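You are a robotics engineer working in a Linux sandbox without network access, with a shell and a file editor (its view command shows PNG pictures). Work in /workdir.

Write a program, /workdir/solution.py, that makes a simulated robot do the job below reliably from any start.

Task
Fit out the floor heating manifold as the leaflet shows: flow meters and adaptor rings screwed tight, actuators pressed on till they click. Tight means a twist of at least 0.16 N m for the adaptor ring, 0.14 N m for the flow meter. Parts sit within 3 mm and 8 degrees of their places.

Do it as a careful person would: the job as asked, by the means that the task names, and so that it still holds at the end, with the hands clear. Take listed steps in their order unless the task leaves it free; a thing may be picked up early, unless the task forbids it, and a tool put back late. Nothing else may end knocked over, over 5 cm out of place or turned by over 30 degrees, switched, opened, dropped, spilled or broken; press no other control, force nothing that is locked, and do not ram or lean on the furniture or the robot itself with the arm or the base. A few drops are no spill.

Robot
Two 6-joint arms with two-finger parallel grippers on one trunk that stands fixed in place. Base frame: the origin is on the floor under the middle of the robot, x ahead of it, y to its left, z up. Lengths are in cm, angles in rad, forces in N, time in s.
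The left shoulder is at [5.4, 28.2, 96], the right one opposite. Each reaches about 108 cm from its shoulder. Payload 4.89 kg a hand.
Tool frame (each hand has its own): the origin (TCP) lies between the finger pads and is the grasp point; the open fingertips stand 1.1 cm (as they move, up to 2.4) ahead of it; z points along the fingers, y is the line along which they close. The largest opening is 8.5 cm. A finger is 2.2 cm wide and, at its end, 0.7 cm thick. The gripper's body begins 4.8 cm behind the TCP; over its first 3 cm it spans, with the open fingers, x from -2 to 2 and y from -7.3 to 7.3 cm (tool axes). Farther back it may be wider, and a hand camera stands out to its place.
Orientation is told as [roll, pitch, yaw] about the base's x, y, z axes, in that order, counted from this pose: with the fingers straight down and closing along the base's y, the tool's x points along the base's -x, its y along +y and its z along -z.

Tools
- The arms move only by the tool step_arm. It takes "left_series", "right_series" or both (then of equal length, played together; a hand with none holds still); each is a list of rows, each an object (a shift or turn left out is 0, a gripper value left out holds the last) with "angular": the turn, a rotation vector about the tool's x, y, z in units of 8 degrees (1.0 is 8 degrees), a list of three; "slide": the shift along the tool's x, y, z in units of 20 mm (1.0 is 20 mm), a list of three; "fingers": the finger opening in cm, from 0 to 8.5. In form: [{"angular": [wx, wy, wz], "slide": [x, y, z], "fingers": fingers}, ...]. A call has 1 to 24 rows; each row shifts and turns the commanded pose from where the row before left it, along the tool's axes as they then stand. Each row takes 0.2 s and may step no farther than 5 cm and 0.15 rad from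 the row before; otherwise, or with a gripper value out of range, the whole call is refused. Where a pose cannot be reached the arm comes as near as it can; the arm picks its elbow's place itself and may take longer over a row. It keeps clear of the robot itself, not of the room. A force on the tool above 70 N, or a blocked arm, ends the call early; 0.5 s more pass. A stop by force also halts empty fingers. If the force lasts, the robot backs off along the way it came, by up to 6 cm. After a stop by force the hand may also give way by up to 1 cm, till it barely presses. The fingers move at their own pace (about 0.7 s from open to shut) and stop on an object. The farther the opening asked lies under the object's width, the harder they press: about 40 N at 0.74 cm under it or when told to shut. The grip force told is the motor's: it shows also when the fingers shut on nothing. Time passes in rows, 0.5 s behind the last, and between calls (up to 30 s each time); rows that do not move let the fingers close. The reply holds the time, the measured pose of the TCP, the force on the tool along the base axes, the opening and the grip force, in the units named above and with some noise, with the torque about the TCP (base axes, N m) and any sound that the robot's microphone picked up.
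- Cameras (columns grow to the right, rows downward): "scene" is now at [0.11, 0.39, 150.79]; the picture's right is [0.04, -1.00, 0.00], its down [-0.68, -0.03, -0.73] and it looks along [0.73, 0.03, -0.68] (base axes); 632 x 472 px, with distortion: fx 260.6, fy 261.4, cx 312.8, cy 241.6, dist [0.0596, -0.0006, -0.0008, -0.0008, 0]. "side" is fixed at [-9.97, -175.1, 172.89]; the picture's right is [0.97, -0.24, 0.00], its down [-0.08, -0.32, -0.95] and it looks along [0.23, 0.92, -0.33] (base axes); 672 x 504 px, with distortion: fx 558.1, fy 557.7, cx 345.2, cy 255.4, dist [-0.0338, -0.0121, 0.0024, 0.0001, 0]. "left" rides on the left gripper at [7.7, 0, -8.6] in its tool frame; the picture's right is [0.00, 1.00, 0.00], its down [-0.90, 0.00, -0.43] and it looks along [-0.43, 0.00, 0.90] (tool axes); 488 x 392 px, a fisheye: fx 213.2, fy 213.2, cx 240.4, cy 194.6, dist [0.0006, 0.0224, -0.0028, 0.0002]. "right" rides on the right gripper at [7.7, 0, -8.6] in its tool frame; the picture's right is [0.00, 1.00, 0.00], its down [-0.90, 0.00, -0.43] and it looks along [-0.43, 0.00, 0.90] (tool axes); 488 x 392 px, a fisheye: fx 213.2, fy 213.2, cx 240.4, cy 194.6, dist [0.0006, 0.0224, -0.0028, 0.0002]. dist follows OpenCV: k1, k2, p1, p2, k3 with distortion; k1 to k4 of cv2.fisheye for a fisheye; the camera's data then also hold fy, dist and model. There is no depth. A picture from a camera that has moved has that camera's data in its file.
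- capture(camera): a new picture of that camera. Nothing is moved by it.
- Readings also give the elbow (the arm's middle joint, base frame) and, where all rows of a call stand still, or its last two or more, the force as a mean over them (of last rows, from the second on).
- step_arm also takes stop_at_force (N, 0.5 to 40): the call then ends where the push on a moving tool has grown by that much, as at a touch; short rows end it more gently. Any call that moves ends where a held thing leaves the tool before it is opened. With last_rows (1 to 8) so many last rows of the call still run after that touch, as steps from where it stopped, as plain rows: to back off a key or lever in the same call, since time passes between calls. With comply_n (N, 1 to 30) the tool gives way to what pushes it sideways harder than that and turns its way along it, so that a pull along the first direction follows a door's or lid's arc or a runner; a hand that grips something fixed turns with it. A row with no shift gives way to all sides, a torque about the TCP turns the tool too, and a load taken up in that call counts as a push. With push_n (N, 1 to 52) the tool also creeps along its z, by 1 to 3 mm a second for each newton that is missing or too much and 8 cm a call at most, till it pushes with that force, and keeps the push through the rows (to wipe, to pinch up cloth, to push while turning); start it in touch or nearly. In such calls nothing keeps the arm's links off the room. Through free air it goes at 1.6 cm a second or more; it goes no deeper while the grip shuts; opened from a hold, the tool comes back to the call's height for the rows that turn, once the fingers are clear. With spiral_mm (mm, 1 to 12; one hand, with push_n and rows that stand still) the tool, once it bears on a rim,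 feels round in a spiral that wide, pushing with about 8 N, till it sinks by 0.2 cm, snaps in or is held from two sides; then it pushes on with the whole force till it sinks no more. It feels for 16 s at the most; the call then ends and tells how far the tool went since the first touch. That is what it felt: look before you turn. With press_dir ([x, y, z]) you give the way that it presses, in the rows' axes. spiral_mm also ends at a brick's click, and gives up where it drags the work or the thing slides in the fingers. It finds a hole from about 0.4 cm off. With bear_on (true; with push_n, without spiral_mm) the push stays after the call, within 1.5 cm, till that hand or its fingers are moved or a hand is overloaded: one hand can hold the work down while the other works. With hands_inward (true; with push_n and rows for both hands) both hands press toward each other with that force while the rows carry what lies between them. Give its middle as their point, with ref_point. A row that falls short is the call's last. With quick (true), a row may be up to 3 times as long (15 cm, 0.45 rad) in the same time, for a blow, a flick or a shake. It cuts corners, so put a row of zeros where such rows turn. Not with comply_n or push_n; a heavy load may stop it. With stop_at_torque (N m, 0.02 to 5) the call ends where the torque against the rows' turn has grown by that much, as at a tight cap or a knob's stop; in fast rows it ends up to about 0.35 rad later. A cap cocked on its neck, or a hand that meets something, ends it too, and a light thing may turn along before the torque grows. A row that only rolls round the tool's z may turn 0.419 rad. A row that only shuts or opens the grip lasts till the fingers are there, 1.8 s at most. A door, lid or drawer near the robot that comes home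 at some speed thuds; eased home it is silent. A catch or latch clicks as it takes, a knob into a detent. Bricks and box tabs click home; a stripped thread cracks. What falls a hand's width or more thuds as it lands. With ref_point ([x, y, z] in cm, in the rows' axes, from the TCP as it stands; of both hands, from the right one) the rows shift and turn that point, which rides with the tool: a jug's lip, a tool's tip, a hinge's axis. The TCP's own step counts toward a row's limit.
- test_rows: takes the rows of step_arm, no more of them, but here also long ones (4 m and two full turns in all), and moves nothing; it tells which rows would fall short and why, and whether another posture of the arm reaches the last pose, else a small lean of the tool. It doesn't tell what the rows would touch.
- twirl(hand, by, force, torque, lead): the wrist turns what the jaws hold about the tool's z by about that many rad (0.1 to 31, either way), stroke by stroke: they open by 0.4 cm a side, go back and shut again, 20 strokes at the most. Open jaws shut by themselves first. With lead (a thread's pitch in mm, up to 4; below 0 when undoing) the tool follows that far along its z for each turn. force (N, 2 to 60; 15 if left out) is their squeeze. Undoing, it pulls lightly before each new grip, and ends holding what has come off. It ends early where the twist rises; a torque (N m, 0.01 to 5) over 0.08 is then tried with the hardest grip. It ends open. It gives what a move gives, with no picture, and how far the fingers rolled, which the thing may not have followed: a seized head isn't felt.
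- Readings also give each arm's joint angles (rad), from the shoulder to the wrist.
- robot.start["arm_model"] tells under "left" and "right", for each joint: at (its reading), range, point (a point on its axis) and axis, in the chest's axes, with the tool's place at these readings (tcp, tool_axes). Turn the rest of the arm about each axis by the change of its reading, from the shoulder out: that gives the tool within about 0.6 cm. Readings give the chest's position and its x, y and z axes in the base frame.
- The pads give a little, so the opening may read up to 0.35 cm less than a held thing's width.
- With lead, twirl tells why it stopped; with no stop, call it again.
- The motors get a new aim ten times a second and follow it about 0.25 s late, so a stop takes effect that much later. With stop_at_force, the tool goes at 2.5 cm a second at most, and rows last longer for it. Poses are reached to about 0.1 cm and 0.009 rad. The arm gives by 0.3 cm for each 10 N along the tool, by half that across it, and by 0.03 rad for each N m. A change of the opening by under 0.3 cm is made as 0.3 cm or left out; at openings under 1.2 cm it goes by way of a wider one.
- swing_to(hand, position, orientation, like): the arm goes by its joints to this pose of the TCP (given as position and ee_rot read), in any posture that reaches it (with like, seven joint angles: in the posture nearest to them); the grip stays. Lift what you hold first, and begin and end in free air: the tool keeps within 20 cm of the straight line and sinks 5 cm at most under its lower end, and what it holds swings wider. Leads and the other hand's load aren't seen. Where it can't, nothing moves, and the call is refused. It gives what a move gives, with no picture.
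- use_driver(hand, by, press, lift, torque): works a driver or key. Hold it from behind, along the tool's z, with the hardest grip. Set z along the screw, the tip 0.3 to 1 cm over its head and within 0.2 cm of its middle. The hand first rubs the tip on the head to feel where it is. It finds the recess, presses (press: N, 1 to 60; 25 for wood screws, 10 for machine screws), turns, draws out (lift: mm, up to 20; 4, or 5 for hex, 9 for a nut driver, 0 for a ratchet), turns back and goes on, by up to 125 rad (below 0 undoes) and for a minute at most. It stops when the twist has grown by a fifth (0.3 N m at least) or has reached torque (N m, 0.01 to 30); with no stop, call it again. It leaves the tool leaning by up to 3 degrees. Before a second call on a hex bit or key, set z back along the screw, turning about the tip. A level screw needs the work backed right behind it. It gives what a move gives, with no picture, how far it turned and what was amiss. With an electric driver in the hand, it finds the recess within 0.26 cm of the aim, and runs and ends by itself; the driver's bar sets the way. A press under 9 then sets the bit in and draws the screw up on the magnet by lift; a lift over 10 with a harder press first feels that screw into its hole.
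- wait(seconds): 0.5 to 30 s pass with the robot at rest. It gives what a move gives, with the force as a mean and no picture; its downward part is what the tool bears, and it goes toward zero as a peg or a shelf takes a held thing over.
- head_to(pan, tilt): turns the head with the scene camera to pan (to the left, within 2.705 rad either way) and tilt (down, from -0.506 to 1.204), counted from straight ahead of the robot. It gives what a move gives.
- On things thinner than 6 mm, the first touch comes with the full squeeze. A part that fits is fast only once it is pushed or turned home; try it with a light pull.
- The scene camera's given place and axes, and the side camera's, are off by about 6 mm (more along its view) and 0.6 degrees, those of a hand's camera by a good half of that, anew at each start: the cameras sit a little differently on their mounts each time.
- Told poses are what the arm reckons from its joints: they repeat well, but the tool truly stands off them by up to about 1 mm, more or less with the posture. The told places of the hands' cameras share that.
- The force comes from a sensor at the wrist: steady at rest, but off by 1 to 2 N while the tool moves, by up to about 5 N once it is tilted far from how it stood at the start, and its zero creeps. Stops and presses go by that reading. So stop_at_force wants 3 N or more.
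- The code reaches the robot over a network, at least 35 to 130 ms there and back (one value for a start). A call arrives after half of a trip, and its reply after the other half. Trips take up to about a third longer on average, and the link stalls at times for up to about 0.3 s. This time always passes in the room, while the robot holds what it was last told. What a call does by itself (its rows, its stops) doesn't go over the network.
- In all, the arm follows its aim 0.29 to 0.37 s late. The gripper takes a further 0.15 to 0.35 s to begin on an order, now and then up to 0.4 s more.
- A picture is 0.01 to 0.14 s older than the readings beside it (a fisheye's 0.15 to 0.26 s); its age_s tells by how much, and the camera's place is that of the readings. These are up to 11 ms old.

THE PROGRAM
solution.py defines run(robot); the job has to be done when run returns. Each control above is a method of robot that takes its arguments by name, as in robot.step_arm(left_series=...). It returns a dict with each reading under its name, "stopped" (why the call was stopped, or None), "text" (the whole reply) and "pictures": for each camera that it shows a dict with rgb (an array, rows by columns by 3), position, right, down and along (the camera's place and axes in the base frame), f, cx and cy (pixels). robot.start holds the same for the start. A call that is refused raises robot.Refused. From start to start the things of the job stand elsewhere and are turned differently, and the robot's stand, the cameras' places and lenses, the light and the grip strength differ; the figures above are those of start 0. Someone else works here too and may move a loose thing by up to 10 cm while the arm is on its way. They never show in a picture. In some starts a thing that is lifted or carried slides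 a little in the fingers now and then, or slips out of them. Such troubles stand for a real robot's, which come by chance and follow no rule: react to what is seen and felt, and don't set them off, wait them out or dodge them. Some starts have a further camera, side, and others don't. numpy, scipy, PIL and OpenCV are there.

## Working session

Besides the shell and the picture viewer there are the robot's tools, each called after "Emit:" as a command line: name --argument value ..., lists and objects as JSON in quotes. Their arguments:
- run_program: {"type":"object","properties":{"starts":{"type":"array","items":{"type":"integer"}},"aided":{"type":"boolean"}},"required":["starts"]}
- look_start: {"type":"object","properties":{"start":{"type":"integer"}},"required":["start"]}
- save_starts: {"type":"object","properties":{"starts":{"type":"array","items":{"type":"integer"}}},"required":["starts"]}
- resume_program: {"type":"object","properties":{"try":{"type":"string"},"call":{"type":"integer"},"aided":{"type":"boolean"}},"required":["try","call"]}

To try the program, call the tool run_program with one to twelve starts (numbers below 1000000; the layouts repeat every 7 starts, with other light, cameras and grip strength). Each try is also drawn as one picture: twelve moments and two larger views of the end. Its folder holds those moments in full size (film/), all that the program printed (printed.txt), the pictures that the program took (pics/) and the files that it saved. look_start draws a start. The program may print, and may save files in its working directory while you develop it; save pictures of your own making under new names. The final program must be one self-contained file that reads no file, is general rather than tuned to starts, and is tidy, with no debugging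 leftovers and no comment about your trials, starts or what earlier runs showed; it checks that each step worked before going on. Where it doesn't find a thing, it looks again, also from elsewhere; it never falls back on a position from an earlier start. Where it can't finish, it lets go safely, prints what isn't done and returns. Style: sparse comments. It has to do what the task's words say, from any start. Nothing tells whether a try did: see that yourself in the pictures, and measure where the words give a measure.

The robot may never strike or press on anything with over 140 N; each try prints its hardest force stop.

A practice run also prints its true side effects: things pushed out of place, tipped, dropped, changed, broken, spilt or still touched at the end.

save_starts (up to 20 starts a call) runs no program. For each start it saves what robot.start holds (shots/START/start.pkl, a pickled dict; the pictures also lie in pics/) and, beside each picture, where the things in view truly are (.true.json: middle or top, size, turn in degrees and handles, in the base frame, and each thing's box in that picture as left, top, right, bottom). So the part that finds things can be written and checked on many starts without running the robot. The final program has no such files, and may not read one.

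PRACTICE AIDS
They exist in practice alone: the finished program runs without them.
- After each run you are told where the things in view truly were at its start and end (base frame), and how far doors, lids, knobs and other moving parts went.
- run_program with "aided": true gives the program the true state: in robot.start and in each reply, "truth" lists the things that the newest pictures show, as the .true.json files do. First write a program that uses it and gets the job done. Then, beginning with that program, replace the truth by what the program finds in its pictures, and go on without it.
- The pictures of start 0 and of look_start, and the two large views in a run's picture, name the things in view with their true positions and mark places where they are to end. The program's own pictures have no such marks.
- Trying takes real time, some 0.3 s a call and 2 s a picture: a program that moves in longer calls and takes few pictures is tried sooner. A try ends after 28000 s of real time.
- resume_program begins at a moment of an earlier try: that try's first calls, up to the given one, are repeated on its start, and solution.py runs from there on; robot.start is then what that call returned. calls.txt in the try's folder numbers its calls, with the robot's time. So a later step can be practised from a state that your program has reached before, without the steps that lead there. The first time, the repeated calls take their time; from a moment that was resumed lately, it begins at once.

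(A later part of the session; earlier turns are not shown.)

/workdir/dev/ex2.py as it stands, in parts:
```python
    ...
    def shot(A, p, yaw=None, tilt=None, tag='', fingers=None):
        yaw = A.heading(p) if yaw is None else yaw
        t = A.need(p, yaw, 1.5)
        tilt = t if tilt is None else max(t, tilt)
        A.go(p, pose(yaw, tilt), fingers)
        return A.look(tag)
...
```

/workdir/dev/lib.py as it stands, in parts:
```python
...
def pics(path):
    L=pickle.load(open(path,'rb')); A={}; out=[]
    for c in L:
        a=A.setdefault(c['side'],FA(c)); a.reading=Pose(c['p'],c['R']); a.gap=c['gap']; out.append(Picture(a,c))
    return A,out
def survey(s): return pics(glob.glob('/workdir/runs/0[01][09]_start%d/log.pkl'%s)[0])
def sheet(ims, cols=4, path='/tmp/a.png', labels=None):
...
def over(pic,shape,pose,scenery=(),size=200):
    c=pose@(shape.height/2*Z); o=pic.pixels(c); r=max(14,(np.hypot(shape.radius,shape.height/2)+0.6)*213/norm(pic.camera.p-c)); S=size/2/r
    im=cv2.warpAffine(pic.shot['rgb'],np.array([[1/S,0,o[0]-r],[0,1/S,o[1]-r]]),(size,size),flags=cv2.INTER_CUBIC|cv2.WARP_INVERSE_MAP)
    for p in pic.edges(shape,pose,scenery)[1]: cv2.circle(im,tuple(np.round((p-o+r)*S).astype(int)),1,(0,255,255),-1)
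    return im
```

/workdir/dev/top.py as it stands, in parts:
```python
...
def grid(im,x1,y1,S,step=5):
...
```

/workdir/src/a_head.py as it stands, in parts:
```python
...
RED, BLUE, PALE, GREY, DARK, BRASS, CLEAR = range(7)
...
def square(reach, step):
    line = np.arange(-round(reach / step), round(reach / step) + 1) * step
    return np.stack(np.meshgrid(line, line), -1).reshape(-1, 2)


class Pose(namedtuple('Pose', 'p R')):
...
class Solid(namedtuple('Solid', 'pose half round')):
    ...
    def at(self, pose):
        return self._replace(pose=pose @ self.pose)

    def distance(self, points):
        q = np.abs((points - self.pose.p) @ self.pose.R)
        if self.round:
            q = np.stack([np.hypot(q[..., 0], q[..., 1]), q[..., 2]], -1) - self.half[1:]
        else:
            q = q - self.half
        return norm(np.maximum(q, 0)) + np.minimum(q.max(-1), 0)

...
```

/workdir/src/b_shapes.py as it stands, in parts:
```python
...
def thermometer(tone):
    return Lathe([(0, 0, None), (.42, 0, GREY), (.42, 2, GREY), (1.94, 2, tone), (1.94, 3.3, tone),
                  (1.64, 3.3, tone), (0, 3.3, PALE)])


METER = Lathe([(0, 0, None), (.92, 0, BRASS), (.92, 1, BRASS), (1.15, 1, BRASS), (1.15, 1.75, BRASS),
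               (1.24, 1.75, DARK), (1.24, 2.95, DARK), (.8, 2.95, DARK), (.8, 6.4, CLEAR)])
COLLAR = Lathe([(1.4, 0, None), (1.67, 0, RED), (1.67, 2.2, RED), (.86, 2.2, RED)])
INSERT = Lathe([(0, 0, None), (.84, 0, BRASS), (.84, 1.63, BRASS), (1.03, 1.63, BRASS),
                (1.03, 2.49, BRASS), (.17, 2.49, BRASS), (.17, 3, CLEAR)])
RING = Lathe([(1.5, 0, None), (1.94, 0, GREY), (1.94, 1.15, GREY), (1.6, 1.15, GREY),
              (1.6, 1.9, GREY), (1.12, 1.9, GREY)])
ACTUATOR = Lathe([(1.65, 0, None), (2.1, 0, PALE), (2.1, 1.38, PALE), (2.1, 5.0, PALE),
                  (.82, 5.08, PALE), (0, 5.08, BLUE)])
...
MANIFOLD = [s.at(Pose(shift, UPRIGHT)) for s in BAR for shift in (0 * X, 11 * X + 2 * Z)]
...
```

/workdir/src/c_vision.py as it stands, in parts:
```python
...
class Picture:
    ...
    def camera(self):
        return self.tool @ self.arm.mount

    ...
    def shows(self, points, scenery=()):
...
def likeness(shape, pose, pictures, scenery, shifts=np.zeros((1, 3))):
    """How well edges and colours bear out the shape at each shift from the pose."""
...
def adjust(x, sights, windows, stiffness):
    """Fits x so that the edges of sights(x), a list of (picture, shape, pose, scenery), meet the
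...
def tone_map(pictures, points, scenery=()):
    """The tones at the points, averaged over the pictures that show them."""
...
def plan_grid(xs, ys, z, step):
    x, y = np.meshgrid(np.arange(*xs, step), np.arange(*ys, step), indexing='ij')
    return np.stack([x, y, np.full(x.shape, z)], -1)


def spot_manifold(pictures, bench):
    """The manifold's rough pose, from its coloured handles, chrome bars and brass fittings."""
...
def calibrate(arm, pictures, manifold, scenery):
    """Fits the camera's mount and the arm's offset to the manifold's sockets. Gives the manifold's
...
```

```bash
cd /workdir/src && cat >> b_shapes.py <<'E'


# width and low: where the pads grip; stand: height of the foot over the bench as laid out;
# tones: its colours at the height `band`.
Kind = namedtuple('Kind', 'name shape width low stand tones band')
METERS = Kind('flow meter', METER, 2.48, 1.6, 1.6, (DARK, GREY), 2.6)
COLLARS = Kind('locking collar', COLLAR, 3.4, 0.7, 0, (RED,), 1.8)
INSERTS = Kind('valve insert', INSERT, 2.08, 1.85, 0, (BRASS, DARK), 1.8)
RINGS = Kind('adaptor ring', RING, 3.87, 0.3, 0, (GREY, DARK), 1.4)
ACTUATORS = Kind('actuator', ACTUATOR, 4.2, 2.5, 0, (PALE, BLUE), 4.6)
RED_DIAL = Kind('red thermometer', thermometer(RED), 3.95, 2.3, 0.6, (RED, PALE), 3.2)
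BLUE_DIAL = Kind('blue thermometer', thermometer(BLUE), 3.95, 2.3, 0.6, (BLUE, PALE), 3.2)
E
cat >> c_vision.py <<'E'


def best_shift(shape, pose, pictures, scenery, reach, step):
    shifts = np.pad(square(reach, step), ((0, 0), (0, 1)))
    edge, tone = likeness(shape, pose, pictures, scenery, shifts)
    score = edge * (0.4 + tone)
    return score.max(), pose + shifts[score.argmax()]


def blobs(tones, grid, size, count):
    """The places on the grid where the summed tones stand out most in a patch of that size."""
    step = grid[1, 0, 0] - grid[0, 0, 0]
    level = np.minimum(tones.sum(-1), 1).reshape(grid.shape[:2]).astype(np.float32)
    level = cv2.GaussianBlur(level, (0, 0), 0.6 * size / step) - 0.7 * cv2.GaussianBlur(
        level, (0, 0), 1.6 * size / step)
    peaks = (level == maximum_filter(level, int(1.6 * size / step) | 1)) & (level > 0.015)
    return grid[peaks][np.argsort(-level[peaks])[:count]]
E
cd ../dev; cat > t2.py <<'E'
from lib import *
KINDS=[METERS,COLLARS,RED_DIAL,BLUE_DIAL,INSERTS,RINGS,ACTUATORS]
def setup(s):
    A,P=survey(s); sc,M=spot_manifold(P,74.0)
    for side,a in A.items():
        F,ag=calibrate(a,[p for p in P if p.arm is a],M,MANIFOLD)
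        a.offset=np.array([79.5,round((F.p[1]-8.5)/10)*10+8.5,74])-F.p
    M=Pose(F.p+a.offset,UPRIGHT)
    T={}
    for p in P:
        for t in p.shot['truth']: T[tuple(t['centre'])]=t['name']
    return A,P,M,T
if __name__=='__main__':
  for s in map(int,sys.argv[1:]):
    A,P,M,T=setup(s); sc=[x.at(M) for x in MANIFOLD]; t0=time.time()
    print('start',s)
    for k in KINDS:
        g=plan_grid((58,104),(-66,58),74+k.stand+k.band,0.5); pts=g.reshape(-1,3)
        tm=tone_map(P,pts,sc)[:,k.tones]
        out=[]
        for c in blobs(tm,g,k.shape.radius,14):
            pose=Pose(c-k.band*Z,UPRIGHT)
            if min(x.distance(pose@(k.shape.height/2*Z)) for x in sc)<0.5: continue
            v,pose=best_shift(k.shape,pose,P,sc,1.4,0.2); v,pose=best_shift(k.shape,pose,P,sc,.2,0.1)
            e,t=likeness(k.shape,pose,P,sc)[:,0]
            d=min((np.hypot(*(pose.p[:2]-c[:2])),n) for c,n in T.items())
            out.append((v,'%s%.2f(%.2f,%.2f)%s'%('*' if d[0]<.6 and k.name in d[1] else '',v,e,t,'' if d[0]<.25 and k.name in d[1] else '[%s %.1f]'%(d[1][-6:],d[0]) if d[0]<2 else pose.p[:2].round())))
        out.sort(reverse=True); print('  ',k.name[:12].ljust(12),' '.join(o[1] for o in out[:2 if 'therm' in k.name else 5]))
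    print(time.time()-t0)
E
python t2.py 0 1 7 > /tmp/o1 & python t2.py 4 5 10 > /tmp/o2; wait; cat /tmp/o1 /tmp/o2
```

```text
start 0
   flow meter   0.45(0.56,0.41)[ 98. -30.] *0.44(0.55,0.40) *0.42(0.56,0.36) 0.22(0.39,0.15)[r ring 0.1] 0.20(0.22,0.44)[60. 48.]
   locking coll *0.98(0.74,0.94) *0.97(0.72,0.93) *0.94(0.71,0.93) 0.29(0.41,0.31)[ometer 0.1] 0.17(0.38,0.05)[ometer 0.4]
   red thermome *0.94(0.75,0.85) 0.68(0.76,0.48)[ometer 0.1]
   blue thermom *0.85(0.76,0.72) 0.66(0.75,0.47)[ometer 0.1]
   valve insert *0.65(0.64,0.62) *0.58(0.61,0.54) 0.19(0.39,0.08)[ 98. -30.] 0.18(0.37,0.09)[ meter 0.2] 0.13(0.33,0.00)[ 59. -22.]
   adaptor ring *0.83(0.64,0.90) *0.83(0.66,0.85) 0.31(0.24,0.91)[ 58. -21.] 0.29(0.23,0.86)[59. 21.] 0.28(0.23,0.82)[ 59. -27.]
   actuator     *0.78(0.61,0.86) *0.68(0.55,0.85) *0.65(0.52,0.84) 0.40(0.49,0.41)[ometer 0.3] 0.27(0.41,0.26)[ometer 0.5]
15.053436994552612
start 1
   flow meter   0.45(0.53,0.44)[ 85. -25.] *0.41(0.50,0.41) *0.38(0.49,0.37) 0.21(0.22,0.55)[60. 44.] 0.18(0.21,0.45)[60. 46.]
   locking coll *0.90(0.73,0.82) *0.87(0.70,0.84) *0.86(0.70,0.83) 0.28(0.45,0.21)[ometer 0.3] 0.24(0.60,0.01)[r ring 0.4]
   red thermome *0.84(0.72,0.78) 0.65(0.74,0.47)[ometer 0.1]
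   blue thermom *0.82(0.74,0.70) 0.63(0.72,0.49)[ometer 0.1]
   valve insert *0.64(0.64,0.60) *0.54(0.58,0.53) *0.50(0.60,0.44) 0.21(0.41,0.13)[ 85. -25.] 0.19(0.37,0.13)[ meter 0.2]
   adaptor ring 0.28(0.23,0.85)[ 59. -25.] 0.27(0.21,0.87)[ 58. -21.] 0.27(0.26,0.62)[105. -17.] 0.26(0.21,0.84)[59. 14.] 0.25(0.20,0.85)[58.  7.]
   actuator     *0.85(0.65,0.90) *0.52(0.49,0.66) *0.50(0.46,0.69) 0.36(0.46,0.38)[ometer 0.1] 0.30(0.28,0.70)[104. -17.]
15.712653636932373
start 7
   flow meter   *0.57(0.58,0.59) *0.57(0.57,0.60) 0.57(0.59,0.57)[ 98. -30.] 0.12(0.21,0.16)[60. 15.] 0.11(0.24,0.07)[ 60. -43.]
   locking coll *0.89(0.76,0.76) *0.87(0.74,0.78) *0.83(0.77,0.68) 0.27(0.42,0.23)[ometer 0.1] 0.16(0.38,0.02)[ meter 1.2]
   red thermome *0.77(0.71,0.68) 0.65(0.74,0.47)[ometer 0.1]
   blue thermom *0.81(0.74,0.69) 0.61(0.71,0.46)[ometer 0.1]
   valve insert *0.60(0.59,0.61) *0.52(0.56,0.53) 0.33(0.40,0.42)[ meter 0.4] 0.32(0.41,0.38)[ 98. -30.] 0.31(0.38,0.42)[ meter 0.0]
   adaptor ring 0.29(0.23,0.88)[ 58. -21.] 0.27(0.22,0.85)[ 58. -21.] 0.25(0.20,0.86)[58. 14.] 0.24(0.21,0.79)[58. 25.] 0.24(0.19,0.85)[58. -6.]
   actuator     *0.53(0.53,0.61) *0.48(0.47,0.64) *0.45(0.45,0.60) 0.34(0.45,0.36)[ometer 0.1] 0.22(0.21,0.64)[58. -3.]
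15.611078977584839
start 4
   flow meter   *0.47(0.53,0.49) *0.45(0.52,0.45) 0.43(0.53,0.41)[ 97. -44.] 0.23(0.23,0.68)[60. 48.] 0.21(0.37,0.19)[r ring 1.0]
   locking coll *0.96(0.72,0.93) *0.93(0.71,0.91) *0.93(0.70,0.93) 0.32(0.43,0.33)[ometer 0.5] 0.18(0.43,0.03)[ometer 0.3]
   red thermome *0.93(0.74,0.85) 0.69(0.78,0.48)[ometer 0.0]
   blue thermom *0.95(0.78,0.81) 0.63(0.74,0.45)[ometer 0.0]
   valve insert *0.68(0.61,0.72) *0.63(0.61,0.64) *0.62(0.60,0.64) 0.20(0.39,0.11)[ meter 0.1] 0.19(0.41,0.08)[ meter 0.3]
   adaptor ring *0.87(0.66,0.91) *0.85(0.65,0.90) *0.83(0.66,0.87) 0.31(0.24,0.87)[58. 21.] 0.29(0.23,0.88)[58. 14.]
   actuator     *0.79(0.61,0.90) *0.76(0.61,0.86) *0.72(0.56,0.87) 0.36(0.47,0.36)[ometer 0.0] 0.26(0.24,0.65)[105. -52.]
16.18604302406311
start 5
   flow meter   *0.48(0.57,0.45) *0.45(0.56,0.41) *0.42(0.55,0.38) 0.23(0.39,0.19)[r ring 0.3] 0.19(0.35,0.15)[r ring 1.4]
   locking coll *0.99(0.78,0.86) *0.86(0.72,0.80) *0.85(0.70,0.81) 0.28(0.45,0.22)[ometer 0.5] 0.20(0.42,0.06)[ meter 1.7]
   red thermome *0.80(0.70,0.75) 0.66(0.76,0.47)[ometer 0.0]
   blue thermom *0.89(0.76,0.77) 0.59(0.70,0.44)[ometer 0.1]
   valve insert *0.61(0.55,0.70) *0.56(0.53,0.67) *0.55(0.56,0.59) 0.24(0.46,0.13)[ meter 0.5] 0.22(0.46,0.09)[ meter 0.9]
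   adaptor ring *0.76(0.62,0.83) *0.75(0.64,0.79)[r ring 0.3] *0.72(0.61,0.77)[r ring 0.3] 0.30(0.24,0.86)[58. 21.] 0.29(0.23,0.85)[58. 14.]
   actuator     *0.50(0.45,0.72) *0.47(0.42,0.73)[tuator 0.4] *0.45(0.40,0.71)[tuator 0.3] 0.38(0.49,0.39)[ometer 0.1] 0.32(0.31,0.64)[105. -44.]
16.06108546257019
start 10
   flow meter   *0.48(0.55,0.47) *0.47(0.56,0.44) 0.46(0.55,0.43)[ 93. -38.] 0.12(0.21,0.17)[60. 41.] 0.11(0.22,0.12)[ 60. -43.]
   locking coll *0.93(0.73,0.88) *0.85(0.69,0.83) *0.84(0.70,0.79) 0.26(0.40,0.25)[ometer 0.1] 0.15(0.35,0.02)[ meter 1.5]
   red thermome *0.81(0.71,0.74) 0.66(0.75,0.48)[ometer 0.1]
   blue thermom *0.85(0.75,0.72) 0.63(0.71,0.48)[ometer 0.0]
   valve insert *0.66(0.66,0.60) *0.55(0.60,0.52) *0.51(0.57,0.49) 0.26(0.41,0.22)[ meter 0.1] 0.25(0.40,0.23)[ meter 0.0]
   adaptor ring 0.31(0.25,0.84)[ 58. -21.] 0.30(0.24,0.86)[58. 22.] 0.29(0.23,0.87)[58. 14.] 0.25(0.20,0.85)[58.  0.] 0.25(0.20,0.84)[58.  7.]
   actuator     *0.59(0.53,0.72) *0.56(0.53,0.66) *0.38(0.42,0.51) 0.38(0.48,0.39)[ometer 0.1] 0.27(0.41,0.26)[ometer 0.4]
14.679909944534302
```

```bash
cd /workdir/dev; cat > t3.py <<'E'
from lib import *
A,P=pics('/workdir/runs/003_start0/log.pkl')
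M=Pose(np.array([79.2,-2,74.]),UPRIGHT)
for side,idx in (('right',[1,3,5,8,11]),('left',[32,33,34,35])):
    a=A[side]; m0=a.mount; t=time.time()
    F,ag=calibrate(a,[P[i] for i in idx],M,MANIFOLD); a.offset=np.array([79.5,-1.5,74])-F.p
    print(side,F.p,ag,a.mount.p-m0.p,time.time()-t)
M=Pose(np.array([79.5,-1.5,74.]),UPRIGHT)
ims=[]
for k,V,p in [(METERS,[16,15,14],(98.8,-24.3,75.6)),(BLUE_DIAL,[16,15],(94,-19.9,74.6)),(COLLARS,[18,19],(73.1,-26.3,74)),(RINGS,[26,27],(72,26.7,74)),(INSERTS,[28,29],(72.6,37,74)),(ACTUATORS,[30,31,25],(86.3,29.2,74))]:
    pose=Pose(np.array(p,float),UPRIGHT)
    x,ag=adjust(np.zeros(3),lambda x:[(P[i],k.shape,pose+x,()) for i in V],(3,2,1.4),np.array([.1,.1,.1]))
    print(k.name,x,round(ag,2),[ (adjust(np.zeros(2),lambda x:[(P[i],k.shape,pose+np.r_[x,0],())],(3,2,1.4),.1)[0]) for i in V])
    ims+=[over(P[i],k.shape,pose+x,size=280) for i in V]
def mask(p,sc=()):
    im=p.shot['rgb'].copy()
    u,v=np.meshgrid(np.arange(488),np.arange(392)); x=(u-p.shot['cx'])/213.2; y=(v-p.shot['cy'])/213.2; r=np.hypot(x,y)+1e-9; t=r.copy()
    for _ in range(8): t=r/np.polyval([*p.shot['dist'][3::-1],1],t*t)
    d=np.stack([x/r*np.sin(t),y/r*np.sin(t),np.cos(t)],-1).reshape(-1,3)
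    m=p.shows(p.camera@(d*40),sc).reshape(392,488).astype(np.uint8)
    im=np.clip(im*1.0+30,0,255).astype(np.uint8); im[cv2.morphologyEx(m,cv2.MORPH_GRADIENT,np.ones((2,2)))>0]=(0,255,0); return im
sheet(ims,7)
sheet([mask(P[i]) for i in (20,22,23)]+[mask(P[i],[s.at(M) for s in MANIFOLD]) for i in (0,9,34)],3,'/tmp/b.png')
E
python t3.py
```

```text
right [79.44 -1.54 73.85] 0.8206235011990408 [-0.13 -0.37  0.54] 1.0918335914611816
left [79.48 -1.55 75.53] 0.8150594451783355 [-0.2   0.34 -1.27] 0.9585564136505127
flow meter [ 0.13  0.08 -0.07] 0.77 [array([0.1 , 0.08]), array([0.03, 0.07]), array([0.07, 0.04])]
blue thermometer [0.05 0.09 0.04] 0.92 [array([0.09, 0.12]), array([0.05, 0.11])]
locking collar [-0.03  0.07  0.01] 0.8 [array([-0.04,  0.1 ]), array([0.04, 0.06])]
adaptor ring [ 0.1 -0.  -0.1] 0.6 [array([ 0.05, -0.  ]), array([-0.1 ,  0.09])]
valve insert [-0.02  0.05  0.11] 0.54 [array([0.03, 0.06]), array([ 0.14, -0.09])]
actuator [-0.11 -0.01  0.27] 0.55 [array([0.27, 0.18]), array([0.04, 0.02]), array([ 0.11, -0.01])]
```

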